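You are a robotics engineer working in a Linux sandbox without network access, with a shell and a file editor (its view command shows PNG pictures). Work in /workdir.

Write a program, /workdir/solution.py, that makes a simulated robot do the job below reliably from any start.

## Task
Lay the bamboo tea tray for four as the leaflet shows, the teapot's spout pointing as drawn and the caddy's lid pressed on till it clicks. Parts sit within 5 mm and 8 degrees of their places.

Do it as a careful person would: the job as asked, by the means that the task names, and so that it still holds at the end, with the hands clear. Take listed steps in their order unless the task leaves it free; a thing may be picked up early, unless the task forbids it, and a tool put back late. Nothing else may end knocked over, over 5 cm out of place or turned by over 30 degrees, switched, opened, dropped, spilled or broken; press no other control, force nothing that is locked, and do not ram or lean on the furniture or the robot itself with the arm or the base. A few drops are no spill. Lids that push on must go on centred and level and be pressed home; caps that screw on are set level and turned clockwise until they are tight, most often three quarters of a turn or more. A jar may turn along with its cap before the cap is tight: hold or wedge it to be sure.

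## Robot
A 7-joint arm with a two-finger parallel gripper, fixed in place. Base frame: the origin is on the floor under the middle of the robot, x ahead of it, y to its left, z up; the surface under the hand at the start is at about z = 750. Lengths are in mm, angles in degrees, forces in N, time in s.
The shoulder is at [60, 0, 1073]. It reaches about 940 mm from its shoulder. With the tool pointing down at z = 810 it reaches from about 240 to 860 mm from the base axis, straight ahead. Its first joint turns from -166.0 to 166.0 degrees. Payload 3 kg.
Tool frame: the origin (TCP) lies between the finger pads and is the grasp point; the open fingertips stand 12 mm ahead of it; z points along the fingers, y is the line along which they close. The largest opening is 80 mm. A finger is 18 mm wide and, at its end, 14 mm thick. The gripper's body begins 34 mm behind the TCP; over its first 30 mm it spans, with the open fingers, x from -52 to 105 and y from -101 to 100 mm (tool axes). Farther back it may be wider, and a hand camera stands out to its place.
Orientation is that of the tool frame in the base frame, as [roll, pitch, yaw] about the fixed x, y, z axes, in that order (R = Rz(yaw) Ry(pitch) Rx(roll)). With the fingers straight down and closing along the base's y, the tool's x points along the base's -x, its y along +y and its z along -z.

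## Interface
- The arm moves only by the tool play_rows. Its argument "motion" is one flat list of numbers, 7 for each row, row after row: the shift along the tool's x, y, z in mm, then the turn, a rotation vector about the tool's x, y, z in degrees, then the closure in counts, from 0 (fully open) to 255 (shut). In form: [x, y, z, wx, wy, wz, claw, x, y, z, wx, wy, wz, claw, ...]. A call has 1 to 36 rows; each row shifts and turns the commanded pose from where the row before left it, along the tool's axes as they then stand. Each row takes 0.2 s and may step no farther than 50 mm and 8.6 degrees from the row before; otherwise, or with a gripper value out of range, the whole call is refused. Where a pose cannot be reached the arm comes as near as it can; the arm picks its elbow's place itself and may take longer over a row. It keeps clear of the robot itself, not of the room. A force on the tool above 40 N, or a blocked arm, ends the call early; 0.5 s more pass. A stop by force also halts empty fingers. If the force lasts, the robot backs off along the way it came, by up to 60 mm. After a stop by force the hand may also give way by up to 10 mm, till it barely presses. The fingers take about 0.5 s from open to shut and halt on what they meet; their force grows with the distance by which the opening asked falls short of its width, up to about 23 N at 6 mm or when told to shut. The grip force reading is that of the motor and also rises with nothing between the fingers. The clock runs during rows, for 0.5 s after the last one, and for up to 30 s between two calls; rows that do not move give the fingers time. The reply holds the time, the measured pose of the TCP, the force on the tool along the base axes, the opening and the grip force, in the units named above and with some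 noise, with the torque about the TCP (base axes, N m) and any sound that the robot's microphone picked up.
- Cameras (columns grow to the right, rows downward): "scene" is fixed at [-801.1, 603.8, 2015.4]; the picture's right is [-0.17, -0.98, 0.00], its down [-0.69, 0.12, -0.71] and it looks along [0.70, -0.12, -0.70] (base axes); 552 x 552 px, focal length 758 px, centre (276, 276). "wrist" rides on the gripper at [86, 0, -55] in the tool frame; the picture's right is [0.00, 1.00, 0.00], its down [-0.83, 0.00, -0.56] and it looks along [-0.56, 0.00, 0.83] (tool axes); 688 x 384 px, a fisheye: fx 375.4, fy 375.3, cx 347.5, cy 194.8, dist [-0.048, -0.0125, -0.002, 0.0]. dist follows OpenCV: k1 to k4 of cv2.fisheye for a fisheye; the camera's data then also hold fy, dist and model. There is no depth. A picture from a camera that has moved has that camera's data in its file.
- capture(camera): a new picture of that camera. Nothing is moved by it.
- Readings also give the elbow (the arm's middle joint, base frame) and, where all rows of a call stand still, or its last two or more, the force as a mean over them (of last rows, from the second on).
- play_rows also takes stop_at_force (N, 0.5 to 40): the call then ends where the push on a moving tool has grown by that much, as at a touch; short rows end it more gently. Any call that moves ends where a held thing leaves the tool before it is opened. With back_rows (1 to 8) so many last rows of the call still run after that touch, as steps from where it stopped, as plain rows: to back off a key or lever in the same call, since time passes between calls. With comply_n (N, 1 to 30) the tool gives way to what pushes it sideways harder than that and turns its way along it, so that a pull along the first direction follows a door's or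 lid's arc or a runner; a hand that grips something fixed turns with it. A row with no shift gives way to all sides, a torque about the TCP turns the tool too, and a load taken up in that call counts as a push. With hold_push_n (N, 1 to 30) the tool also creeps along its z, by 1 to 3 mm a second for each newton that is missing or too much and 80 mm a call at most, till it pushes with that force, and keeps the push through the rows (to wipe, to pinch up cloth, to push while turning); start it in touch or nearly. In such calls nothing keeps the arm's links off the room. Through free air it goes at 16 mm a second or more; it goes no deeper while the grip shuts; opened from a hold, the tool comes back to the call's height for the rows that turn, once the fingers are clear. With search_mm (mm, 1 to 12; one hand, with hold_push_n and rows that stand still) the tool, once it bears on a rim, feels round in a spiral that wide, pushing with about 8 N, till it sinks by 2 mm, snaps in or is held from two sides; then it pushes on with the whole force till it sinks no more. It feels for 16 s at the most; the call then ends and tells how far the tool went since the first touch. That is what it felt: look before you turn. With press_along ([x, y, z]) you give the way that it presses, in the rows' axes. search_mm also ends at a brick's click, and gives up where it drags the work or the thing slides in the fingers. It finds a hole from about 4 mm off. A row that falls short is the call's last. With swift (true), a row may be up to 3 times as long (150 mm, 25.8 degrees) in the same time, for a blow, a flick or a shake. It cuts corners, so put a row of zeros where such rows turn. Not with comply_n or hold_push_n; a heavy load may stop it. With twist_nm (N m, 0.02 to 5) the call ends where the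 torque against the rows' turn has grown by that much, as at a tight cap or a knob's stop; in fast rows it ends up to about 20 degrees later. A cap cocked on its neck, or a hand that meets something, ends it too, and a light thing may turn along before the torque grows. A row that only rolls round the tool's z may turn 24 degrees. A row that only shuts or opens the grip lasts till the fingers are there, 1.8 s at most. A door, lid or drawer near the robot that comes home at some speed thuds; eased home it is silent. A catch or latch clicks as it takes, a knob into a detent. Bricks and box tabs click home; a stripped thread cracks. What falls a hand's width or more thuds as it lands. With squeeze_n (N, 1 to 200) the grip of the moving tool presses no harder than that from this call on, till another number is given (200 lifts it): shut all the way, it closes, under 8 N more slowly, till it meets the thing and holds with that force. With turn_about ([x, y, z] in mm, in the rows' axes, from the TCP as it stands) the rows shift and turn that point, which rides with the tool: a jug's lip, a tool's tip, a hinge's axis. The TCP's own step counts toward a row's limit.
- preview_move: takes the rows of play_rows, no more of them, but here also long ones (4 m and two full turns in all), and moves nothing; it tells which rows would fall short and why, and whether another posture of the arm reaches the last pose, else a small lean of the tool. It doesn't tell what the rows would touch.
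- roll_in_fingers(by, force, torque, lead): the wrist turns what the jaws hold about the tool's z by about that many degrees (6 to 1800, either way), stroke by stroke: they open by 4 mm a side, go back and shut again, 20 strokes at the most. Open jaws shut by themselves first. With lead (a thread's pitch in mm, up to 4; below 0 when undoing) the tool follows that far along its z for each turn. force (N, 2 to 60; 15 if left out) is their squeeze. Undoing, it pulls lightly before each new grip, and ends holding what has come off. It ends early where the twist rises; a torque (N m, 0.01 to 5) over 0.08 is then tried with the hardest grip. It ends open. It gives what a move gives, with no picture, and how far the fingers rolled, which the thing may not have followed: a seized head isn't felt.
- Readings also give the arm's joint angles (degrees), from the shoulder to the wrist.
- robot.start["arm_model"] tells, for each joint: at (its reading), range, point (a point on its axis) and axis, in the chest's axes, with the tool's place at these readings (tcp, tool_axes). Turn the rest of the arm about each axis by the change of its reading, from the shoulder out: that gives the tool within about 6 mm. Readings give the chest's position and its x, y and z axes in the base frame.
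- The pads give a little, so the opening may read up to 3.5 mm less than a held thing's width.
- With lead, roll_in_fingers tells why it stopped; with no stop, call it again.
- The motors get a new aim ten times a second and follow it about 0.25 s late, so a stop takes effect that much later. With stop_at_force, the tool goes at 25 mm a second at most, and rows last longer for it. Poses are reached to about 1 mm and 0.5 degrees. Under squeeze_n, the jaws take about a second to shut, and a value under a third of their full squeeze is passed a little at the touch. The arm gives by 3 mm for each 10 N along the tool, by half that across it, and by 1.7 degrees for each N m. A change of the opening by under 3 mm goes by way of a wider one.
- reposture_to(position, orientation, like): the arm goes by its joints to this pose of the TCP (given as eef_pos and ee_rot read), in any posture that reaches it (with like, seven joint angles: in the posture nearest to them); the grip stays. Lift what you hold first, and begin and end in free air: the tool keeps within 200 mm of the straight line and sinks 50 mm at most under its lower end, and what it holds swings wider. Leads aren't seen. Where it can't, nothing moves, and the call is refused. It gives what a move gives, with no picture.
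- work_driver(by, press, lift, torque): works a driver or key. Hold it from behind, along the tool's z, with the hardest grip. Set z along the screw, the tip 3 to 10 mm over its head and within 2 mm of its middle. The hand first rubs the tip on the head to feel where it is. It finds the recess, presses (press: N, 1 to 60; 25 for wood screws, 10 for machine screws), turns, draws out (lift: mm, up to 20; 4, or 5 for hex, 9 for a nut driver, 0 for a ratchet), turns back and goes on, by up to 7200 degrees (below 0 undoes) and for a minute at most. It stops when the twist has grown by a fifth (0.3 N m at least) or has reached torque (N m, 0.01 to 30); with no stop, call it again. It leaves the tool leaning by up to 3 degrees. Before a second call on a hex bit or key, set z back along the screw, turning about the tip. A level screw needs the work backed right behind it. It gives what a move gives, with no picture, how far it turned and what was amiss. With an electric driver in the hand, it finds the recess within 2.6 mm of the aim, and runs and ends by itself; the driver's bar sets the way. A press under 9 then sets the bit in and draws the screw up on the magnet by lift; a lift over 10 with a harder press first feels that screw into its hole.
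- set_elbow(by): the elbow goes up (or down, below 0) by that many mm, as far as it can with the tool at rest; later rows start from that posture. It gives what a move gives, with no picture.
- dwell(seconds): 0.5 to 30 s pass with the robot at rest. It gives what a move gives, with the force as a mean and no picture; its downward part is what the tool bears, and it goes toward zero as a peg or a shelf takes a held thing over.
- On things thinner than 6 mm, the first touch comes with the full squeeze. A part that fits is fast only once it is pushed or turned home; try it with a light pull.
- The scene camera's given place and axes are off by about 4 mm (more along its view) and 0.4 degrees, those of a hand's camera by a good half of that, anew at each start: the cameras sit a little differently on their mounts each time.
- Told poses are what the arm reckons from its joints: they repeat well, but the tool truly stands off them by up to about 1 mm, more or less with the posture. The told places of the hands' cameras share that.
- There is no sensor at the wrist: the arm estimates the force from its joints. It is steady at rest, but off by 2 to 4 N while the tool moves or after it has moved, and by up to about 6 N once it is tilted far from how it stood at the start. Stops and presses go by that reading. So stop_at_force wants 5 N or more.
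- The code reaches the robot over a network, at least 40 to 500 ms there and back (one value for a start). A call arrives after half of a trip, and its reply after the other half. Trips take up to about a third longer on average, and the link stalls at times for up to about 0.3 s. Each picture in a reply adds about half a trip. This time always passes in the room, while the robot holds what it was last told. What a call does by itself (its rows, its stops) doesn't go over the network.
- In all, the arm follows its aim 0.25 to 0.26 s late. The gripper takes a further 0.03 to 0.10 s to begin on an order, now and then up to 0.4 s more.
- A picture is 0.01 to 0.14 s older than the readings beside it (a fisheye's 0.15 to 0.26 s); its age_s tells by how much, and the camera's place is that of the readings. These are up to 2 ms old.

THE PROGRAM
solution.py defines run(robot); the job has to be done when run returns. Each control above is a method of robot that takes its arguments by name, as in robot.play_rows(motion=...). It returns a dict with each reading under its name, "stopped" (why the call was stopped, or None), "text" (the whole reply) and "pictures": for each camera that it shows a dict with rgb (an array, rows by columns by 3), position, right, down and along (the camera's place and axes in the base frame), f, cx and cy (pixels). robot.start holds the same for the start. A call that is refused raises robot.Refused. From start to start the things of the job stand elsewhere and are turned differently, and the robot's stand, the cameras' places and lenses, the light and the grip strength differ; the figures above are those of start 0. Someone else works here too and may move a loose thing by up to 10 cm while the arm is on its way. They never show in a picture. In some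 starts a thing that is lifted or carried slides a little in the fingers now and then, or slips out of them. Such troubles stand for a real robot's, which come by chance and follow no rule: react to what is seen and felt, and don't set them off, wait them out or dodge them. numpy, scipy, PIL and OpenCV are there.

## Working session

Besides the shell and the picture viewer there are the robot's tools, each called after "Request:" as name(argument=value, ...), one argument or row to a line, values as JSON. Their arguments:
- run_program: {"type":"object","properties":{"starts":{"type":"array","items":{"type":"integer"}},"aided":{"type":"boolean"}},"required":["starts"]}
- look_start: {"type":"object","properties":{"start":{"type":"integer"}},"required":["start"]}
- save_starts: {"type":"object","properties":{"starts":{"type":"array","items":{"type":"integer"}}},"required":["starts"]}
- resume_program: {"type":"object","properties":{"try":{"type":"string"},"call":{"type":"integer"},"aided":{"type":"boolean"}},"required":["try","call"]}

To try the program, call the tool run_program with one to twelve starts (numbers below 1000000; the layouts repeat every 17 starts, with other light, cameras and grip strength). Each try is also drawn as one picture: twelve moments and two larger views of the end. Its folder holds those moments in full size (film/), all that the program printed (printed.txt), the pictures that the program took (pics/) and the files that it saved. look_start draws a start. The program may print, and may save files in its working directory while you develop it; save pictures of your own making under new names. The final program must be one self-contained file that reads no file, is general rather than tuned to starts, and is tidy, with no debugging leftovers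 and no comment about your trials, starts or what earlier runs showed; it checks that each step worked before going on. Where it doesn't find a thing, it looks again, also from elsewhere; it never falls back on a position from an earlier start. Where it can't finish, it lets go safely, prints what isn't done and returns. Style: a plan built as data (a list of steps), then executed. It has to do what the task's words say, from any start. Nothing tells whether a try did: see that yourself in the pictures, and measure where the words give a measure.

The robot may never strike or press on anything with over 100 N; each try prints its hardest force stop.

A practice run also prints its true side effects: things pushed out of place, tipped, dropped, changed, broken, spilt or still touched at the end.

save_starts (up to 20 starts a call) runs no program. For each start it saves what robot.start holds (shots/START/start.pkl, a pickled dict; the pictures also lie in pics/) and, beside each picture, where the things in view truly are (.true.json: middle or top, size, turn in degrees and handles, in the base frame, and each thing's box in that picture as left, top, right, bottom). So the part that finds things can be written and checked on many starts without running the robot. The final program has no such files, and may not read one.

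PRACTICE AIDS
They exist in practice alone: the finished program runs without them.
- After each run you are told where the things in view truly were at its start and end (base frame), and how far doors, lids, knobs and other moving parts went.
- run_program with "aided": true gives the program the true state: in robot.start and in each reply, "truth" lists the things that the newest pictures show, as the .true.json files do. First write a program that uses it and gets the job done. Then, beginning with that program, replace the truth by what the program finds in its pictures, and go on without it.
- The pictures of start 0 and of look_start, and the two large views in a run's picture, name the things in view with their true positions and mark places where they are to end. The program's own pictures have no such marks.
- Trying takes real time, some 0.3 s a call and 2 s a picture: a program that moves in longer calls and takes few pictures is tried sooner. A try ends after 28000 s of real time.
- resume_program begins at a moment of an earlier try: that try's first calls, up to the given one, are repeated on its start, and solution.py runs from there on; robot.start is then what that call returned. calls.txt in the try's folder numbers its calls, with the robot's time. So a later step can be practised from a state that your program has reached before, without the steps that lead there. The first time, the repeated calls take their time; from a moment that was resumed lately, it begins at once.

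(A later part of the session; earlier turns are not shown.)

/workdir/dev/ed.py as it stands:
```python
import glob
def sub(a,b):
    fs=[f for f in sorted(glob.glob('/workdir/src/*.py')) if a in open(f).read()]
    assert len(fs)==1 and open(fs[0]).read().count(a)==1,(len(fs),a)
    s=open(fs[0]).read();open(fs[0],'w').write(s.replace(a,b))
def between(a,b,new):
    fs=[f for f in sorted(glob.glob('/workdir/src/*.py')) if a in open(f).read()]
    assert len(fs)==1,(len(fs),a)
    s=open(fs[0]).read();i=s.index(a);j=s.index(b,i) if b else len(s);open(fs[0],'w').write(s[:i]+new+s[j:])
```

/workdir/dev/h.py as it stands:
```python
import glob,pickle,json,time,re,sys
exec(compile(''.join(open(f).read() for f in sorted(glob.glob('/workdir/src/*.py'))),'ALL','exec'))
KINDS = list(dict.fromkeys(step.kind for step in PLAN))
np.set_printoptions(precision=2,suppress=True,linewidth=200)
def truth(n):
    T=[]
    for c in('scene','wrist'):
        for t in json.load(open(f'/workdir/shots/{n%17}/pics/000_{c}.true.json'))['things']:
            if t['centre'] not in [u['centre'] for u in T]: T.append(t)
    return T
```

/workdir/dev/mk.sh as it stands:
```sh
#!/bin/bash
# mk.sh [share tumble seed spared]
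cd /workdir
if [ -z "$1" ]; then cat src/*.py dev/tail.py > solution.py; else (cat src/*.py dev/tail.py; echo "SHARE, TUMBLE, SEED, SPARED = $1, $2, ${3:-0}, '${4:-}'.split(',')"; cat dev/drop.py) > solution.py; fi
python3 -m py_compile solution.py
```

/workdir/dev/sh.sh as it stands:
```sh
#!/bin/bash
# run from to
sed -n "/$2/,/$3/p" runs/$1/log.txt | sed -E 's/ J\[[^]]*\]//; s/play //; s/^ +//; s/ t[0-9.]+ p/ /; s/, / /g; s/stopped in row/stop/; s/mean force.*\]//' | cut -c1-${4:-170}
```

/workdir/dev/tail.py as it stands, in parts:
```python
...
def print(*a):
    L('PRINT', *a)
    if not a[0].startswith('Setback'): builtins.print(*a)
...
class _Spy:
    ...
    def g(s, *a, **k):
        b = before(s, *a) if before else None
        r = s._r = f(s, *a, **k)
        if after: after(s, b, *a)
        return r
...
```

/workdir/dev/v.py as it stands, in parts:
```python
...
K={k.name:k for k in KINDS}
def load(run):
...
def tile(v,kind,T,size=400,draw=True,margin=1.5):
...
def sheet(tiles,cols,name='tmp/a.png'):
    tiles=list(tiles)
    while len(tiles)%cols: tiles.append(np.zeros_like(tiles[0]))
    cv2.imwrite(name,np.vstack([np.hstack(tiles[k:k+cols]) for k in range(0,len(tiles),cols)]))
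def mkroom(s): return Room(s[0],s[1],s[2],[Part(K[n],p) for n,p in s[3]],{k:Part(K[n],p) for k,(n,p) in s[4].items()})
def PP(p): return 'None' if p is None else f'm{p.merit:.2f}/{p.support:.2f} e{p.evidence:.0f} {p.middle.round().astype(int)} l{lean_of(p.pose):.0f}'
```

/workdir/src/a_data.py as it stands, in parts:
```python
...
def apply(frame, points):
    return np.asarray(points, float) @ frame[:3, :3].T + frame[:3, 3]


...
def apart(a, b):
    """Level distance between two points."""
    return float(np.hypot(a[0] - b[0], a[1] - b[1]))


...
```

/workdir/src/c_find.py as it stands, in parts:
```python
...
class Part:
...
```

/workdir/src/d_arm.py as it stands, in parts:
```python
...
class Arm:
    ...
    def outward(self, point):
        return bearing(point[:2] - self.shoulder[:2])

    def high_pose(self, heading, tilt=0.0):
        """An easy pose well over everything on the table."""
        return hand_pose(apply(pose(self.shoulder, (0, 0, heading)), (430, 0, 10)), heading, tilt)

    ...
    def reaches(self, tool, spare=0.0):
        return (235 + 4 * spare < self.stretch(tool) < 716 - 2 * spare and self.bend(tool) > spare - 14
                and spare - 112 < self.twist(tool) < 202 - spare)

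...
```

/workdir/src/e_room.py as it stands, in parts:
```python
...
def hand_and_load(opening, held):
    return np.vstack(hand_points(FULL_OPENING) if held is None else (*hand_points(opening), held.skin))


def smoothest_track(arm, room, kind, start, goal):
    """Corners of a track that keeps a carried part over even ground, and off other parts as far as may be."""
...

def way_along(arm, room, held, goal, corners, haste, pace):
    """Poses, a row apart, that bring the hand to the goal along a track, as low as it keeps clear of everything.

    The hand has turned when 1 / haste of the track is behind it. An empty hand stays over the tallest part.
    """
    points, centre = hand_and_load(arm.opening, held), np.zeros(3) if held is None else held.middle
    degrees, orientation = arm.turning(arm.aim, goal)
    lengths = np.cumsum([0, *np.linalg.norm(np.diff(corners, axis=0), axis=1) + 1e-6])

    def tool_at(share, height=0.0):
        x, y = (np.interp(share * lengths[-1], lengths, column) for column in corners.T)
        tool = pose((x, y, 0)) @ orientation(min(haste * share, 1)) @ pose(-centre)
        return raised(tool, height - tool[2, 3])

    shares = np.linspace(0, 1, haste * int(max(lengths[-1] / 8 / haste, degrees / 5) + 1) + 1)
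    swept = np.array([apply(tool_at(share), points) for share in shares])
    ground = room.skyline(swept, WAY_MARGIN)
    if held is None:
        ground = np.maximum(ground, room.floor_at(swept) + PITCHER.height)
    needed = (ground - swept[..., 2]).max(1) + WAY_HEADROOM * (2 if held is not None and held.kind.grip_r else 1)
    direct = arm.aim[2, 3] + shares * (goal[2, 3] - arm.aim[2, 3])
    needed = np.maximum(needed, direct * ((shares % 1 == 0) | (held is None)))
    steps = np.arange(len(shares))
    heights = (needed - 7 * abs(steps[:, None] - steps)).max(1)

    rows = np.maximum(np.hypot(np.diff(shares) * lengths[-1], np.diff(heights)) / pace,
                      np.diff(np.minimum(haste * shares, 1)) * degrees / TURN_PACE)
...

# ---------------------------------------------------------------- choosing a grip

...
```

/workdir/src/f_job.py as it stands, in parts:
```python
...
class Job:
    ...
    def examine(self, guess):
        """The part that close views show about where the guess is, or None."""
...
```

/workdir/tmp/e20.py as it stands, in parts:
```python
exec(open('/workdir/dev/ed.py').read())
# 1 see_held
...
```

```bash
cd /workdir; cat > tmp/e21.py <<'EOF'
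exec(open('/workdir/dev/ed.py').read())
between("    if held is None:\n        return way_along(arm, room, held, goal, np.array([arm.aim", "# ---------------------------------------------------------------- choosing a grip", '''    start, end = (apply(tool, np.zeros(3) if held is None else held.middle) for tool in (arm.aim, goal))
    tracks = [np.array([start, end]), np.array([start, arm.high_pose(arm.outward((start + end) / 2))[:3, 3], end])]
    ways = [way_along(arm, room, held, goal, track[:, :2], 1) for track in tracks]
    if held is not None:
        track = smoothest_track(arm, room, held.kind, start, end)
        ways[:0] = sorted((way_along(arm, room, held, goal, track, haste) for haste in (1, 2, 4)),
                          key=lambda way: np.mean([tool[2, 3] for tool in way]))
    return min(ways, key=lambda way: sum(not arm.reaches(tool) for tool in way))


''')
sub("def way_along(arm, room, held, goal, corners, haste, pace):","def way_along(arm, room, held, goal, corners, haste):")
sub('''    points, centre = hand_and_load(arm.opening, held), np.zeros(3) if held is None else held.middle
''','''    points = hand_and_load(arm.opening, held)
    centre, pace = (np.zeros(3), 45) if held is None else (held.middle, 26)
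''')
EOF
python3 tmp/e21.py && bash dev/mk.sh; cat > tmp/s6.py <<'EOF'
exec(open('/workdir/dev/v.py').read())
class R: start=pickle.load(open('shots/0/start.pkl','rb'))
job=Job(R)
for run,sel in (('runs/011_start11',(24,38,68,90,96,102,108,114,120,152,168,195)),('runs/011_start12',(25,31,99,102,105,127,187,201,207,219))):
    view,fits,looks=load(run)
    for r in pickle.load(open(run+'/rooms.pkl','rb')):
        if r[0]=='examine' and r[1] in sel:
            job.room=mkroom(r[2]);job.views_round=lambda *a:[view(r[1]+k) for k in range(3)];g=Part(K[r[3]],r[4]);t=time.time()
            T={(t['name'],*t['centre'],t['tilt']) for l in looks[r[1]:r[1]+3] for t in (l['truth'] or []) if 'tilt' in t and apart(t['centre'],g.middle)<30 and t['size'][0]<200}
            print(r[1],r[3],PP(job.examine(g)),T,round(time.time()-t))
EOF
python3 tmp/s6.py
```

```text
24 teapot m0.64/0.64 e255 [402 207 786] l8 {('teapot', 401.0, 205.0, 786.0, 9)} 3
38 infuser m0.58/0.63 e132 [569  83 847] l30 {('pot dish', 566.0, 82.0, 786.0, 0), ('teapot', 567.0, 80.0, 811.0, 0), ('infuser', 570.0, 82.0, 847.0, 30)} 2
68 caddy m0.63/0.63 e121 [ 556 -317  779] l90 {('tea caddy', 556.0, -317.0, 780.0, 90)} 1
90 caddy lid m0.72/0.73 e221 [400 246 762] l180 set() 1
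96 caddy lid m0.69/0.69 e103 [425 284 781] l92 set() 1
102 caddy lid m0.72/0.73 e222 [402 324 762] l180 set() 1
108 caddy lid m0.75/0.75 e110 [424 322 781] l91 set() 1
114 caddy lid m0.72/0.73 e221 [422 323 762] l179 set() 1
120 caddy lid m0.68/0.68 e99 [421 329 781] l91 set() 1
152 coaster None set() 1
195 white cup m0.65/0.65 e136 [460  21 807] l9 {('tea cup', 460.0, 21.0, 806.0, 9), ('coaster', 459.0, 25.0, 784.0, 0)} 1
25 teapot m0.58/0.58 e175 [315 522 809] l5 {('teapot', 316.0, 520.0, 809.0, 5)} 1
31 teapot m0.53/0.53 e116 [118 577 792] l62 {('teapot', 119.0, 578.0, 791.0, 60)} 2
99 caddy m0.60/0.60 e118 [591 173 779] l90 {('tea caddy', 590.0, 174.0, 780.0, 90)} 1
102 pitcher m0.59/0.59 e146 [655 233 785] l0 {('tea pitcher', 654.0, 233.0, 785.0, 0)} 2
105 coaster None set() 1
127 coaster m0.68/0.68 e240 [500 146 760] l0 {('coaster', 500.0, 146.0, 760.0, 0)} 1
187 green cup m0.64/0.64 e126 [727 200 771] l0 {('tea cup', 726.0, 200.0, 771.0, 0)} 1
201 white cup m0.61/0.61 e112 [596 298 775] l64 {('tea cup', 595.0, 298.0, 774.0, 65)} 1
207 white cup m0.60/0.60 e108 [719 224 771] l0 {('tea cup', 718.0, 224.0, 771.0, 0)} 1
219 caddy m0.66/0.66 e164 [606 193 785] l0 {('tea caddy', 606.0, 194.0, 785.0, 0)} 1
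```

Request:
run_program(
  starts=[14,15,16,3,4,5,7,8],
)

```text
start 14: the program ran to its end; ended at 600 s after 340 calls; force stops 0; side effects: none; picture: runs/012_start14/film.png
truly, at the start (base frame, mm): bamboo tea tray middle [487.0, 394.0, 766.0], turned -45.0 degrees; pot dish middle [202.0, 474.0, 762.0], turned -45.0 degrees; teapot middle [202.0, 615.0, 782.0], turned -45.0 degrees; infuser middle [296.0, 517.0, 777.0], turned 78.0 degrees; teapot lid middle [152.0, 773.0, 765.0], turned -142.0 degrees; tea pitcher middle [386.0, 739.0, 781.0], turned 40.0 degrees; tea strainer middle [342.0, 620.0, 764.0], turned -4.0 degrees; tea caddy middle [803.0, 194.0, 785.0], turned 151.0 degrees; coaster middle [598.0, 181.0, 760.0], turned -133.0 degrees; tea cup middle [733.0, 231.0, 771.0], turned 51.0 degrees; coaster middle [527.0, 99.0, 760.0], turned -56.0 degrees; tea cup middle [712.0, 312.0, 771.0], turned -127.0 degrees; coaster middle [703.0, 79.0, 760.0], turned 48.0 degrees; tea cup middle [387.0, 224.0, 767.0], turned -109.0 degrees; coaster middle [778.0, -38.0, 756.0], turned -116.0 degrees; tea cup middle [885.0, 103.0, 767.0], turned 89.0 degrees
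truly, at the end (base frame, mm): bamboo tea tray middle [487.0, 394.0, 766.0], turned -45.0 degrees; pot dish middle [448.0, 494.0, 786.0], turned -110.0 degrees; teapot middle [449.0, 493.0, 811.0], turned -45.0 degrees; infuser middle [449.0, 495.0, 827.0], turned 64.0 degrees; teapot lid middle [450.0, 495.0, 858.0], turned -177.0 degrees; tea pitcher middle [542.0, 407.0, 809.0], turned 25.0 degrees; tea strainer middle [542.0, 407.0, 842.0], turned -30.0 degrees; tea caddy middle [608.0, 344.0, 809.0], turned 166.0 degrees; coaster middle [355.0, 436.0, 784.0], turned -28.0 degrees; tea cup middle [356.0, 436.0, 804.0], turned 86.0 degrees; coaster middle [413.0, 377.0, 784.0], turned -51.0 degrees; tea cup middle [413.0, 377.0, 804.0], turned -31.0 degrees; coaster middle [472.0, 320.0, 784.0], turned 53.0 degrees; tea cup middle [471.0, 320.0, 804.0], turned -104.0 degrees; coaster middle [529.0, 262.0, 784.0], turned -121.0 degrees; tea cup middle [529.0, 261.0, 804.0], turned -67.0 degrees
The tray is laid for four.

start 15: the program ran to its end; ended at 594 s after 341 calls; force stops 0; side effects: none; picture: runs/012_start15/film.png
truly, at the start (base frame, mm): bamboo tea tray middle [487.0, 323.0, 766.0], turned -45.0 degrees; pot dish middle [202.0, 403.0, 762.0], turned -45.0 degrees; teapot middle [187.0, 592.0, 782.0], turned -36.0 degrees; infuser middle [105.0, 513.0, 777.0], turned -30.0 degrees; teapot lid middle [293.0, 461.0, 769.0], turned -45.0 degrees; tea pitcher middle [492.0, 654.0, 781.0], turned 114.0 degrees; tea strainer middle [237.0, 780.0, 760.0], turned 24.0 degrees; tea caddy middle [745.0, 116.0, 785.0], turned 65.0 degrees; coaster middle [464.0, 112.0, 756.0], turned -105.0 degrees; tea cup middle [824.0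, 2.0, 767.0], turned -85.0 degrees; coaster middle [597.0, -20.0, 760.0], turned -45.0 degrees; tea cup middle [819.0, 244.0, 767.0], turned 144.0 degrees; coaster middle [761.0, -116.0, 756.0], turned -118.0 degrees; tea cup middle [720.0, -35.0, 771.0], turned -53.0 degrees; coaster middle [351.0, 196.0, 756.0], turned -154.0 degrees; tea cup middle [712.0, 200.0, 771.0], turned 150.0 degrees
truly, at the end (base frame, mm): bamboo tea tray middle [487.0, 323.0, 766.0], turned -45.0 degrees; pot dish middle [449.0, 423.0, 786.0], turned -70.0 degrees; teapot middle [448.0, 423.0, 811.0], turned -45.0 degrees; infuser middle [448.0, 424.0, 827.0], turned -64.0 degrees; teapot lid middle [448.0, 424.0, 858.0], turned -60.0 degrees; tea pitcher middle [542.0, 336.0, 809.0], turned 109.0 degrees; tea strainer middle [544.0, 337.0, 842.0], turned -20.0 degrees; tea caddy middle [608.0, 273.0, 809.0], turned 81.0 degrees; coaster middle [413.0, 308.0, 784.0], turned -100.0 degrees; tea cup middle [355.0, 365.0, 804.0], turned -29.0 degrees; coaster middle [472.0, 249.0, 784.0], turned -60.0 degrees; tea cup middle [413.0, 307.0, 804.0], turned 169.0 degrees; coaster middle [529.0, 191.0, 784.0], turned -112.0 degrees; tea cup middle [471.0, 248.0, 804.0], turned -18.0 degrees; coaster middle [355.0, 365.0, 784.0], turned -139.0 degrees; tea cup middle [529.0, 191.0, 804.0], turned 155.0 degrees
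The tray is laid for four.

start 16: the program ran to its end; ended at 618 s after 344 calls; force stops 0; side effects: none; picture: runs/012_start16/film.png
truly, at the start (base frame, mm): bamboo tea tray middle [381.0, 359.0, 766.0], turned -45.0 degrees; pot dish middle [146.0, 330.0, 758.0], turned -112.0 degrees; teapot middle [100.0, 576.0, 782.0], turned 127.0 degrees; infuser middle [0.0, 491.0, 777.0], turned 40.0 degrees; teapot lid middle [186.0, 496.0, 769.0], turned -45.0 degrees; tea pitcher middle [160.0, 645.0, 785.0], turned 138.0 degrees; tea strainer middle [247.0, 748.0, 760.0], turned 32.0 degrees; tea caddy middle [785.0, 50.0, 781.0], turned -126.0 degrees; coaster middle [415.0, 60.0, 760.0], turned -44.0 degrees; tea cup middle [671.0, 95.0, 771.0], turned 72.0 degrees; coaster middle [614.0, -129.0, 756.0], turned -165.0 degrees; tea cup middle [802.0, 179.0, 767.0], turned -133.0 degrees; coaster middle [533.0, -54.0, 760.0], turned -44.0 degrees; tea cup middle [593.0, -6.0, 771.0], turned 157.0 degrees; coaster middle [515.0, 96.0, 760.0], turned 71.0 degrees; tea cup middle [610.0, 245.0, 771.0], turned -34.0 degrees
truly, at the end (base frame, mm): bamboo tea tray middle [381.0, 359.0, 766.0], turned -45.0 degrees; pot dish middle [342.0, 459.0, 786.0], turned -86.0 degrees; teapot middle [343.0, 457.0, 811.0], turned -45.0 degrees; infuser middle [342.0, 459.0, 827.0], turned 5.0 degrees; teapot lid middle [342.0, 460.0, 858.0], turned -50.0 degrees; tea pitcher middle [436.0, 371.0, 809.0], turned 73.0 degrees; tea strainer middle [436.0, 373.0, 842.0], turned -3.0 degrees; tea caddy middle [501.0, 309.0, 809.0], turned -101.0 degrees; coaster middle [249.0, 401.0, 784.0], turned 12.0 degrees; tea cup middle [249.0, 402.0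, 804.0], turned 127.0 degrees; coaster middle [423.0, 227.0, 784.0], turned -140.0 degrees; tea cup middle [306.0, 342.0, 804.0], turned -97.0 degrees; coaster middle [365.0, 285.0, 784.0], turned -28.0 degrees; tea cup middle [365.0, 284.0, 804.0], turned -157.0 degrees; coaster middle [307.0, 343.0, 784.0], turned 126.0 degrees; tea cup middle [423.0, 226.0, 804.0], turned -29.0 degrees
The tray is laid for four.

start 3: the program ran to its end; ended at 671 s after 343 calls; force stops 0; side effects: none; picture: runs/012_start3/film.png
truly, at the start (base frame, mm): bamboo tea tray middle [601.0, 79.0, 766.0], turned -92.0 degrees; pot dish middle [423.0, 335.0, 762.0], turned -87.0 degrees; teapot middle [494.0, 593.0, 778.0], turned -91.0 degrees; infuser middle [376.0, 486.0, 777.0], turned 40.0 degrees; teapot lid middle [527.0, 405.0, 769.0], turned -71.0 degrees; tea pitcher middle [620.0, 436.0, 785.0], turned 168.0 degrees; tea strainer middle [745.0, 512.0, 760.0], turned 80.0 degrees; tea caddy middle [612.0, -300.0, 785.0], turned -122.0 degrees; coaster middle [397.0, 107.0, 756.0], turned -51.0 degrees; tea cup middle [821.0, -384.0, 767.0], turned 17.0 degrees; coaster middle [492.0, -191.0, 760.0], turned 159.0 degrees; tea cup middle [745.0, -208.0, 767.0], turned 25.0 degrees; coaster middle [400.0, -37.0, 756.0], turned -92.0 degrees; tea cup middle [489.0, -303.0, 771.0], turned -18.0 degrees; coaster middle [524.0, -434.0, 756.0], turned -133.0 degrees; tea cup middle [582.0, -166.0, 771.0], turned -126.0 degrees
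truly, at the end (base frame, mm): bamboo tea tray middle [602.0, 79.0, 766.0], turned -92.0 degrees; pot dish middle [648.0, 176.0, 786.0], turned -118.0 degrees; teapot middle [649.0, 175.0, 811.0], turned -92.0 degrees; infuser middle [649.0, 177.0, 827.0], turned -2.0 degrees; teapot lid middle [650.0, 176.0, 858.0], turned -93.0 degrees; tea pitcher middle [649.0, 48.0, 809.0], turned 156.0 degrees; tea strainer middle [650.0, 47.0, 842.0], turned -132.0 degrees; tea caddy middle [647.0, -43.0, 809.0], turned -94.0 degrees; coaster middle [543.0, 205.0, 784.0], turned -43.0 degrees; tea cup middle [542.0, 204.0, 804.0], turned -94.0 degrees; coaster middle [536.0, 41.0, 784.0], turned 147.0 degrees; tea cup middle [540.0, 123.0, 804.0], turned 62.0 degrees; coaster middle [539.0, 123.0, 784.0], turned -54.0 degrees; tea cup middle [537.0, 41.0, 804.0], turned 20.0 degrees; coaster middle [533.0, -41.0, 784.0], turned -125.0 degrees; tea cup middle [534.0, -41.0, 804.0], turned -128.0 degrees
The tray is laid for four.

start 4: the program ran to its end; ended at 780 s after 398 calls; force stops 0; side effects: none; picture: runs/012_start4/film.png
truly, at the start (base frame, mm): bamboo tea tray middle [623.0, 84.0, 766.0], turned -90.0 degrees; pot dish middle [478.0, 342.0, 762.0], turned -90.0 degrees; teapot middle [578.0, 442.0, 782.0], turned -90.0 degrees; infuser middle [580.0, 620.0, 773.0], turned -146.0 degrees; teapot lid middle [474.0, 441.0, 769.0], turned 95.0 degrees; tea pitcher middle [676.0, 450.0, 785.0], turned 137.0 degrees; tea strainer middle [698.0, 342.0, 764.0], turned -19.0 degrees; tea caddy middle [806.0, -246.0, 781.0], turned -168.0 degrees; coaster middle [639.0, -149.0, 760.0], turned -42.0 degrees; tea cup middle [803.0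, -76.0, 767.0], turned 103.0 degrees; coaster middle [458.0, -54.0, 756.0], turned -143.0 degrees; tea cup middle [794.0, -171.0, 767.0], turned -99.0 degrees; coaster middle [487.0, -425.0, 756.0], turned -153.0 degrees; tea cup middle [565.0, -295.0, 771.0], turned 138.0 degrees; coaster middle [448.0, 44.0, 756.0], turned 138.0 degrees; tea cup middle [654.0, -232.0, 771.0], turned 109.0 degrees
truly, at the end (base frame, mm): bamboo tea tray middle [623.0, 84.0, 766.0], turned -90.0 degrees; pot dish middle [666.0, 182.0, 786.0], turned -101.0 degrees; teapot middle [666.0, 180.0, 811.0], turned -90.0 degrees; infuser middle [666.0, 183.0, 827.0], turned 176.0 degrees; teapot lid middle [667.0, 183.0, 858.0], turned 65.0 degrees; tea pitcher middle [672.0, 54.0, 809.0], turned 128.0 degrees; tea strainer middle [672.0, 54.0, 842.0], turned -49.0 degrees; tea caddy middle [673.0, -35.0, 809.0], turned 102.0 degrees; coaster middle [558.0, 44.0, 784.0], turned -170.0 degrees; tea cup middle [560.0, 207.0, 804.0], turned 113.0 degrees; coaster middle [559.0, 125.0, 784.0], turned -73.0 degrees; tea cup middle [560.0, 125.0, 804.0], turned -60.0 degrees; coaster middle [559.0, -38.0, 784.0], turned -143.0 degrees; tea cup middle [559.0, 44.0, 804.0], turned 170.0 degrees; coaster middle [560.0, 207.0, 784.0], turned 148.0 degrees; tea cup middle [559.0, -39.0, 804.0], turned 130.0 degrees
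The tray is laid for four.

start 5: the program ran to its end; ended at 683 s after 338 calls; force stops 0; side effects: none; picture: runs/012_start5/film.png
truly, at the start (base frame, mm): bamboo tea tray middle [416.0, 394.0, 766.0], turned -45.0 degrees; pot dish middle [160.0, 486.0, 762.0], turned -153.0 degrees; teapot middle [40.0, 580.0, 782.0], turned 144.0 degrees; infuser middle [60.0, 792.0, 773.0], turned -70.0 degrees; teapot lid middle [239.0, 560.0, 769.0], turned -148.0 degrees; tea pitcher middle [139.0, 845.0, 781.0], turned 47.0 degrees; tea strainer middle [241.0, 671.0, 764.0], turned -45.0 degrees; tea caddy middle [657.0, 173.0, 785.0], turned 126.0 degrees; coaster middle [281.0, 276.0, 756.0], turned -27.0 degrees; tea cup middle [789.0, 281.0, 767.0], turned -66.0 degrees; coaster middle [767.0, 30.0, 756.0], turned 38.0 degrees; tea cup middle [602.0, 264.0, 771.0], turned -172.0 degrees; coaster middle [386.0, 172.0, 756.0], turned 122.0 degrees; tea cup middle [543.0, 27.0, 771.0], turned 146.0 degrees; coaster middle [691.0, -116.0, 756.0], turned 11.0 degrees; tea cup middle [839.0, 123.0, 767.0], turned -170.0 degrees
truly, at the end (base frame, mm): bamboo tea tray middle [417.0, 394.0, 766.0], turned -45.0 degrees; pot dish middle [378.0, 493.0, 786.0], turned 150.0 degrees; teapot middle [380.0, 492.0, 811.0], turned -45.0 degrees; infuser middle [379.0, 493.0, 827.0], turned -105.0 degrees; teapot lid middle [378.0, 494.0, 858.0], turned -133.0 degrees; tea pitcher middle [472.0, 406.0, 809.0], turned -169.0 degrees; tea strainer middle [473.0, 406.0, 842.0], turned -80.0 degrees; tea caddy middle [537.0, 344.0, 809.0], turned 151.0 degrees; coaster middle [285.0, 436.0, 784.0], turned -12.0 degrees; tea cup middle [285.0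, 436.0, 804.0], turned -21.0 degrees; coaster middle [400.0, 320.0, 784.0], turned 43.0 degrees; tea cup middle [342.0, 378.0, 804.0], turned -118.0 degrees; coaster middle [342.0, 378.0, 784.0], turned 177.0 degrees; tea cup middle [400.0, 320.0, 804.0], turned -170.0 degrees; coaster middle [459.0, 262.0, 784.0], turned 15.0 degrees; tea cup middle [458.0, 261.0, 804.0], turned -135.0 degrees
truly, parts that move: pizza box left side turns from 90 (shut) to 0 (open) degrees: 0 at the start, 0 to 0 on the way, 0 at the end
The tray is laid for four.

start 7: the program ran to its end; ended at 653 s after 341 calls; force stops 0; side effects: none; picture: runs/012_start7/film.png
truly, at the start (base frame, mm): bamboo tea tray middle [580.0, 74.0, 766.0], turned -90.0 degrees; pot dish middle [387.0, 89.0, 758.0], turned 173.0 degrees; teapot middle [528.0, 442.0, 782.0], turned -90.0 degrees; infuser middle [504.0, 563.0, 773.0], turned -106.0 degrees; teapot lid middle [395.0, 369.0, 769.0], turned 112.0 degrees; tea pitcher middle [623.0, 401.0, 785.0], turned -46.0 degrees; tea strainer middle [735.0, 492.0, 760.0], turned -152.0 degrees; tea caddy middle [658.0, -318.0, 785.0], turned -90.0 degrees; coaster middle [472.0, -417.0, 756.0], turned 177.0 degrees; tea cup middle [836.0, -322.0, 767.0], turned -137.0 degrees; coaster middle [580.0, -330.0, 760.0], turned 159.0 degrees; tea cup middle [633.0, -156.0, 771.0], turned -107.0 degrees; coaster middle [408.0, -236.0, 760.0], turned 101.0 degrees; tea cup middle [592.0, -240.0, 771.0], turned 94.0 degrees; coaster middle [514.0, -253.0, 760.0], turned -89.0 degrees; tea cup middle [758.0, -284.0, 767.0], turned -90.0 degrees
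truly, at the end (base frame, mm): bamboo tea tray middle [580.0, 74.0, 766.0], turned -90.0 degrees; pot dish middle [622.0, 172.0, 786.0], turned 173.0 degrees; teapot middle [624.0, 170.0, 811.0], turned -90.0 degrees; infuser middle [624.0, 171.0, 827.0], turned -152.0 degrees; teapot lid middle [624.0, 172.0, 858.0], turned 83.0 degrees; tea pitcher middle [628.0, 44.0, 809.0], turned -55.0 degrees; tea strainer middle [629.0, 44.0, 842.0], turned 28.0 degrees; tea caddy middle [629.0, -46.0, 809.0], turned -60.0 degrees; coaster middle [517.0, -49.0, 784.0], turned 177.0 degrees; tea cup middle [515.0, 197.0, 804.0], turned 113.0 degrees; coaster middle [516.0, 33.0, 784.0], turned -151.0 degrees; tea cup middle [515.0, 115.0, 804.0], turned -57.0 degrees; coaster middle [516.0, 197.0, 784.0], turned 142.0 degrees; tea cup middle [515.0, 33.0, 804.0], turned 123.0 degrees; coaster middle [516.0, 115.0, 784.0], turned -29.0 degrees; tea cup middle [517.0, -49.0, 804.0], turned -70.0 degrees
The tray is laid for four.

start 8: the program ran to its end; ended at 895 s after 415 calls; force stops 1, the hardest at 40 N; side effects: none; picture: runs/012_start8/film.png
truly, at the start (base frame, mm): bamboo tea tray middle [452.0, 429.0, 766.0], turned -45.0 degrees; pot dish middle [167.0, 509.0, 762.0], turned -45.0 degrees; teapot middle [9.0, 666.0, 778.0], turned -137.0 degrees; infuser middle [69.0, 801.0, 773.0], turned 121.0 degrees; teapot lid middle [65.0, 552.0, 769.0], turned 78.0 degrees; tea pitcher middle [221.0, 784.0, 785.0], turned 12.0 degrees; tea strainer middle [294.0, 726.0, 764.0], turned 127.0 degrees; tea caddy middle [779.0, 323.0, 781.0], turned 135.0 degrees; coaster middle [354.0, 277.0, 756.0], turned -49.0 degrees; tea cup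 middle [619.0, 270.0, 771.0], turned -39.0 degrees; coaster middle [407.0, 220.0, 756.0], turned 54.0 degrees; tea cup middle [814.0, 86.0, 767.0], turned -134.0 degrees; coaster middle [718.0, 7.0, 756.0], turned -155.0 degrees; tea cup middle [649.0, 70.0, 771.0], turned -117.0 degrees; coaster middle [611.0, 164.0, 760.0], turned 138.0 degrees; tea cup middle [679.0, 350.0, 771.0], turned -91.0 degrees
truly, at the end (base frame, mm): bamboo tea tray middle [455.0, 428.0, 766.0], turned -45.0 degrees; pot dish middle [415.0, 528.0, 786.0], turned -71.0 degrees; teapot middle [417.0, 527.0, 811.0], turned -45.0 degrees; infuser middle [417.0, 528.0, 827.0], turned 92.0 degrees; teapot lid middle [416.0, 529.0, 858.0], turned 43.0 degrees; tea pitcher middle [510.0, 441.0, 809.0], turned -14.0 degrees; tea strainer middle [511.0, 442.0, 842.0], turned 120.0 degrees; tea caddy middle [575.0, 378.0, 809.0], turned 150.0 degrees; coaster middle [323.0, 469.0, 784.0], turned -74.0 degrees; tea cup middle [323.0, 470.0, 804.0], turned -34.0 degrees; coaster middle [381.0, 411.0, 784.0], turned 99.0 degrees; tea cup middle [381.0, 411.0, 804.0], turned -89.0 degrees; coaster middle [497.0, 296.0, 784.0], turned -120.0 degrees; tea cup middle [438.0, 353.0, 804.0], turned -82.0 degrees; coaster middle [439.0, 354.0, 784.0], turned 133.0 degrees; tea cup middle [497.0, 295.0, 804.0], turned 5.0 degrees
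The tray is laid for four.
```

```bash
cd /workdir; python3 dev/sum.py runs/012_start* | cut -c1-220
```

```text
== runs/012_start14
   mats 2 16 (0.45, 'teapot lid')
The tray is laid for four.
   poth -0.4 teat 0.6 infr -0.1 tead -0.0 cady 0.5 pitr 0.3 cadd -0.0 strr 0.6 coa1 0.7 coa2 0.5 coa3 0.6 coa4 0.6 grep 0.4 whip -0.2 blup 0.3 yelp 1.0
== runs/012_start15
   mats 2 16 (0.53, 'infuser')
The tray is laid for four.
   poth 0.2 teat 0.3 infr 0.5 tead 0.1 cady 0.8 pitr -0.7 cadd 1.9 strr 0.8 coa1 0.9 coa2 0.5 coa3 0.6 coa4 0.7 grep 0.2 whip 0.7 blup -0.7 yelp -0.1
== runs/012_start16
   mats 2 16 (0.55, 'teapot lid')
The tray is laid for four.
   poth 0.5 teat -0.1 infr 0.1 tead 1.7 cady 0.4 pitr 0.4 cadd 0.9 strr 0.5 coa1 0.7 coa2 0.7 coa3 0.4 coa4 0.6 grep 0.6 whip 0.1 blup 0.7 yelp 0.5
== runs/012_start3
   mats 2 16 (0.5, 'teapot lid')
The tray is laid for four.
   poth -0.0 teat 0.5 infr -0.1 tead 0.5 cady 0.3 pitr 0.2 cadd 1.0 strr 0.6 coa1 0.7 coa2 0.8 coa3 0.4 coa4 0.5 grep -0.3 whip 0.2 blup 0.3 yelp 0.4
== runs/012_start4
   mats 2 16 (0.42, 'teapot lid')
  caddy #112 play n17 t210.6 p[718.9, -180.7, 818.6] F[-1.1, 0.2, 0.2] o0.0 g26.6 stopped in row 9: the held thing left the tool
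  fit coaster v[33, 34, 35] merit 0.16 at [635.2 -144.4 754 ] d[-4.3 3.8 -0 ] [-0 -0 0]
  fit yellow cup v[33, 34, 35] merit 0.17 at [648.8 -227.5 754 ] d[-5.9 3.6 -0 ] [-0 -0 0]
  fit white cup v[33, 34, 35] merit 0.49 at [798.1 -167.3 750 ] d[3.6 3.3 0 ] [0 0 0]
  examined caddy m0.59 e122 [775 -212 781] l0 TRUE set()
  examined coaster m0.61 e185 [622 -145 760] l0 TRUE set()
  examined yellow cup m0.61 e115 [639 -227 771] l0 TRUE set()
  fit blue cup v[85] merit 0.15 at [559.6 -289.5 754 ] d[-6.2 5.5 -0 ] [0 0 0]
Setback: the blue cup is not where it was.
  fit blue cup v[86, 87, 88] merit 0.19 at [559.9 -294.6 754 ] d[-5.9 0.4 -0 ] [0 -0 -0]
  examined blue cup m0.53 e80 [552 -292 771] l0 TRUE set()
The tray is laid for four.
   poth 0.1 teat -0.4 infr 1.5 tead 1.4 cady -0.0 pitr -0.2 cadd -0.8 strr 0.5 coa1 0.7 coa2 0.8 coa3 0.5 coa4 0.3 grep 0.3 whip -0.1 blup -0.3 yelp -0.4
== runs/012_start5
   mats 2 16 (0.49, 'teapot lid')
The tray is laid for four.
   poth 0.6 teat 0.1 infr 0.5 tead -0.1 cady 0.2 pitr 0.3 cadd 0.9 strr 0.6 coa1 0.7 coa2 0.7 coa3 0.6 coa4 0.8 grep -0.3 whip 0.0 blup -0.4 yelp -0.2
== runs/012_start7
   mats 2 16 (0.54, 'blue cup')
The tray is laid for four.
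   poth -0.0 teat -1.3 infr 0.6 tead 0.2 cady 0.3 pitr 0.2 cadd 0.1 strr 1.1 coa1 1.2 coa2 0.9 coa3 0.4 coa4 0.5 grep 1.1 whip 0.2 blup 0.5 yelp 0.5
== runs/012_start8
   mats 2 16 (0.55, 'blue cup')
  teapot #54 play n32 t121.7 p[320.1, 480.7, 822.7] F[0.3, 0.2, -0.8] o75.0 g25.7 stopped in row 25: the force on the tool passed its limit at 40 N [reset]
Setback: the arm was stopped on its way (stopped in row 25: the force on the tool passed its limit at 40 N (the readings are from after the stop); the commanded pose is now the measured one).
  park teapot m0.61 e230 [183 614 783] l0 tilt -0 gap 53.7 twist 1
  teapot held v19 merit 0.24 foot d[0 0 0] turn [-0 0 -0] o75.0
  park teapot m0.24 e230 [183 614 783] l0 tilt -0 gap 53.7 twist 1
  examined teapot m0.57 e220 [185 628 783] l0 TRUE set()
  TRAY moved True 23 [3.8 1.6 0 ][0 -0 0.1]
  infuser #106 play n5 t242.2 p[69.1, 799.8, 810.5] F[-1.6, 0.9, -0.6] o0.0 g17.3 stopped in row 5: the held thing left the tool
  examined infuser m0.58 e133 [72 801 773] l0 TRUE set()
  infuser #129 play n5 t304.9 p[72.2, 799.2, 811.1] F[-1.4, 1.2, -1.7] o0.0 g18.4 stopped in row 5: the held thing left the tool
  examined infuser m0.57 e124 [72 802 773] l0 TRUE set()
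The tray is laid for four.
   poth 0.2 teat 0.3 infr 0.4 tead 0.3 cady 0.3 pitr 0.6 cadd 1.1 strr 0.5 coa1 0.5 coa2 0.6 coa3 0.5 coa4 0.9 grep 0.4 whip 0.3 blup 0.2 yelp -0.1
```

View /workdir/runs/012_start8/film.png

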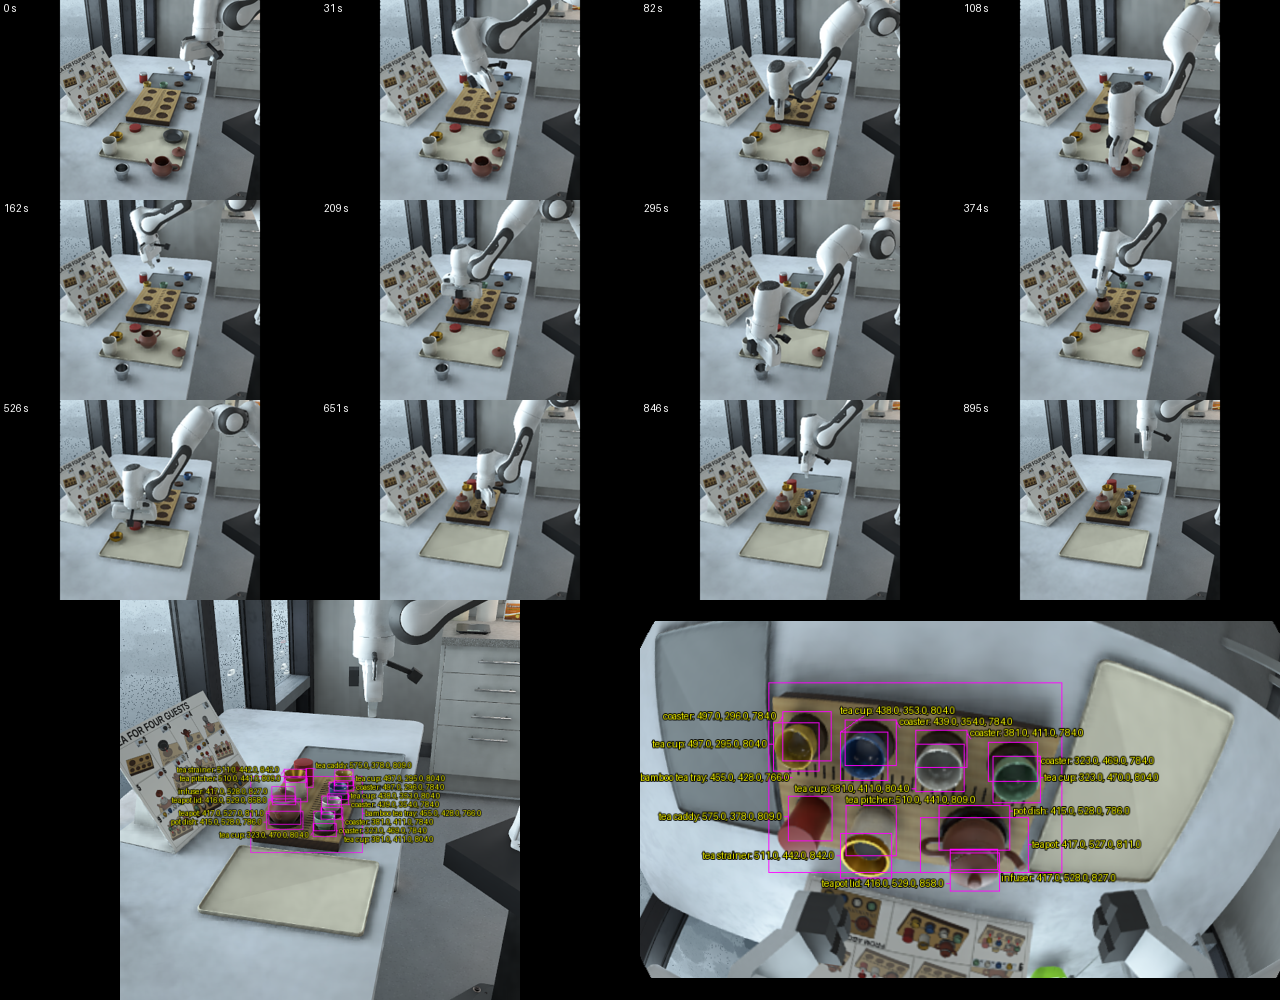

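```bash
cd /workdir; bash dev/sh.sh 012_start8 'STEP teapot call' 'examined teapot' 130 | head -24; bash dev/sh.sh 012_start8 'STEP infuser' 'STEP teapot lid' 130 | grep -v "^fit\|^stray\|PRINT" | grep -A8 "^grip"; echo; bash dev/sh.sh 012_start4 'STEP caddy call' 'stray' 130 | head -16; cat > tmp/s7.py <<'EOF'
exec(open('/workdir/dev/v.py').read())
view,fits,looks=load('runs/012_start8')
T=[]
for tag,name,g,f,ids,o in fits:
    if tag=='held' and name in('teapot','infuser') or name=='infuser' and len(ids)==2: T.append(tile(view(ids[-1]),K[name],f,330,margin=1.7));print(tag,name,ids)
sheet(T,3)
EOF
python3 tmp/s7.py
```

```text
STEP teapot call 44 cpu 17
grip teapot l0 tilt -0 gap 14.0 stretch 587 twist -51 after 0
#45 n15 [10.9 666.9 899.1] F[0.7 0.5 -0.4] o79.9 g0.1 
fit teapot v[17] merit 0.71 at [ 10.3 667.2 750. ] d[-0.9  0.4  0. ] [ 0.  -0.  -0.4]
#47 n6 [10.6 667.4 840.5] F[1.5 1.9 0.6] o79.9 g0.0 
fit teapot v[18] merit 0.64 at [ 10.4 666.7 750. ] d[ 0.1 -0.4  0. ] [-0.   0.   0.5]
fit teapot v[17 18] merit 0.67 at [ 10.3 667.1 750.1] d[-0.1  0.4  0. ] [ 0.  -0.  -0.4]
#49 n2 [10.6 667.4 840.8] F[1.4 1.8 0.2] o79.9 g0.0 
#50 n4 [10.5 667.2 823.8] F[0.1 0.4 -0.1] o79.9 g0.0 
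#51 n17 [10.6 667.1 778.4] F[0.3 0.0 1.0] o79.9 g0.0 
#52 n2 [10.4 667.2 778.4] F[1.0 1.0 1.3] o77.5 g25.7 
#53 n5 [10.7 666.8 790.3] F[1.0 -1.7 -3.1] o77.5 g25.9 
#54 n32 [320.1 480.7 822.7] F[0.3 0.2 -0.8] o75.0 g25.7 stop 25: the force on the tool passed its limit at 40 N [reset]
PRINT Setback: the arm was stopped on its way (stop 25: the force on the tool passed its limit at 40 N (the readings are from afte
park teapot m0.61 e230 [183. 614. 783.] l0 tilt -0 gap 53.7 twist 1
#55 n13 [181.9 614.8 802.3] F[0.7 1.7 -1.7] o75.0 g26.1 
held v19 merit 0.24 foot d[0. 0. 0.] turn [-0.  0. -0.] o75.0
park teapot m0.24 e230 [183. 614. 783.] l0 tilt -0 gap 53.7 twist 1
#57 n4 [182.5 613.6 794.4] F[0.8 -0.1 -0.1] o75.0 g26.0 
#58 n15 [182.4 614.4 793.7] F[0.3 -0.8 0.9] o75.0 g25.8 stop 5: TOUCH
#59 n1 [182.4 614.4 793.7] F[0.4 -0.4 0.6] o75.0 g25.9 
#60 n2 [182.4 614.4 793.7] F[0.8 -0.1 0.5] o80.1 g0.0 
#61 n11 [182.7 614.1 843.2] F[-0.2 -0.2 -1.2] o80.1 g0.1 
#62 n1 [182.5 613.9 862.9] F[-0.2 1.0 -1.4] o80.1 g0.1 
grip infuser l0 tilt 10 gap 38.3 stretch 683 twist 1 after 0
#98 n15 [68.8 778.7 917.7] F[0.7 0.8 0.4] o80.1 g0.0 
#100 n7 [68.4 799.9 831.2] F[-0.3 1.4 0.1] o80.1 g0.1 
#102 n2 [68.5 799.9 831.3] F[-1.2 1.4 -0.4] o68.0 g0.0 
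#103 n4 [68.5 799.5 813.7] F[1.2 0.7 0.2] o68.0 g0.1 
#104 n7 [69.1 800.1 798.8] F[-0.2 0.5 0.5] o68.0 g0.2 
#105 n2 [69.1 800.1 799.1] F[0.0 0.0 0.8] o55.3 g26.2 
#106 n5 [69.1 799.8 810.5] F[-1.6 0.9 -0.6] o0.0 g17.3 stop 5: the held thing left the tool
#107 n2 [69.2 799.8 810.6] F[-1.5 0.6 -0.6] o10.0 g0.1 
--
grip infuser l0 tilt 10 gap 35.8 stretch 683 twist 2 after 0
#121 n25 [72.3 779.3 917.6] F[-0.2 1.2 0.1] o79.7 g0.0 
#123 n7 [72.3 798.8 830.9] F[-0.7 -0.1 -0.3] o79.7 g0.0 
#125 n2 [72.3 798.7 831.1] F[-1.1 0.1 -0.4] o67.8 g0.2 
#126 n4 [71.7 800.0 813.9] F[0.3 -0.2 -0.5] o67.8 g0.0 
#127 n7 [72.2 799.4 798.6] F[-0.5 -0.4 0.3] o67.8 g0.0 
#128 n2 [72.2 799.4 798.7] F[-1.0 -0.1 0.2] o55.3 g26.7 
#129 n5 [72.2 799.2 811.1] F[-1.4 1.2 -1.7] o0.0 g18.4 stop 5: the held thing left the tool
#130 n2 [72.2 799.2 811.1] F[-1.1 1.5 -1.4] o10.0 g0.1 
--
grip infuser l0 tilt 10 gap 36.2 stretch 684 twist 1 after 0
#144 n25 [71.6 780.4 917.6] F[-0.1 0.5 -1.0] o80.1 g0.1 
#146 n7 [72.1 800.5 831.4] F[-0.4 -0.1 -0.6] o80.1 g0.0 
#148 n2 [72.2 800.6 831.7] F[-0.2 0.0 -0.8] o68.0 g0.1 
#149 n4 [70.8 800.6 814.6] F[-1.8 2.2 0.7] o68.0 g0.0 
#150 n8 [71.5 800.5 799.6] F[-1.0 0.1 1.2] o68.0 g0.0 
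#151 n2 [71.4 800.6 799.8] F[-0.9 0.2 1.1] o55.3 g25.6 
#152 n5 [71.4 800.7 811.3] F[-0.1 1.0 -1.4] o55.3 g26.0 
#153 n28 [414.8 527.3 909.1] F[-0.6 1.4 -0.8] o55.3 g25.5 

STEP caddy call 102 cpu 20
grip caddy l0 tilt 0 gap 15.9 stretch 701 twist -12 after 0
#103 n16 [806.4 -244.3 915.3] F[-0.4 -0.5 -1.3] o80.0 g0.1 
fit caddy v[29] merit 0.64 at [ 805.8 -246.   750. ] d[-0.8 -1.2  0. ] [-0.  0.  0.]
#105 n6 [805.7 -246.0 845.6] F[-0.9 0.9 1.1] o80.0 g0.1 
fit caddy v[30] merit 0.65 at [ 806.3 -246.4  750. ] d[ 0.5 -0.4  0. ] [-0.  0. -0.]
fit caddy v[29 30] merit 0.59 at [ 806.1 -246.3  750. ] d[-0.2  0.1  0. ] [-0. -0.  0.]
#107 n2 [805.7 -246.0 845.7] F[-1.0 0.8 0.9] o63.0 g0.1 
#108 n4 [805.8 -245.9 829.3] F[-1.0 -0.3 1.0] o63.0 g0.0 
#109 n14 [805.7 -246.0 796.0] F[0.2 -0.2 1.1] o63.0 g0.0 
#110 n2 [806.4 -246.2 796.2] F[-1.9 -0.3 2.2] o50.2 g35.1 
#111 n5 [805.8 -246.0 807.8] F[-1.2 0.5 -1.7] o50.2 g35.2 
#112 n17 [718.9 -180.7 818.6] F[-1.1 0.2 0.2] o0.0 g26.6 stop 9: the held thing left the tool
PRINT Setback: the arm was stopped on its way (stop 9: the held thing left the tool; the commanded pose is now the measured one).
#113 n2 [717.9 -183.2 818.2] F[-1.5 0.1 0.6] o9.9 g0.1 
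#114 n8 [718.0 -183.3 878.3] F[-2.1 -0.1 -1.1] o9.9 g0.0 
held teapot [19]
held teapot [30]
fit infuser [32, 33]
fit infuser [40, 41]
fit infuser [48, 49]
held infuser [50]
```

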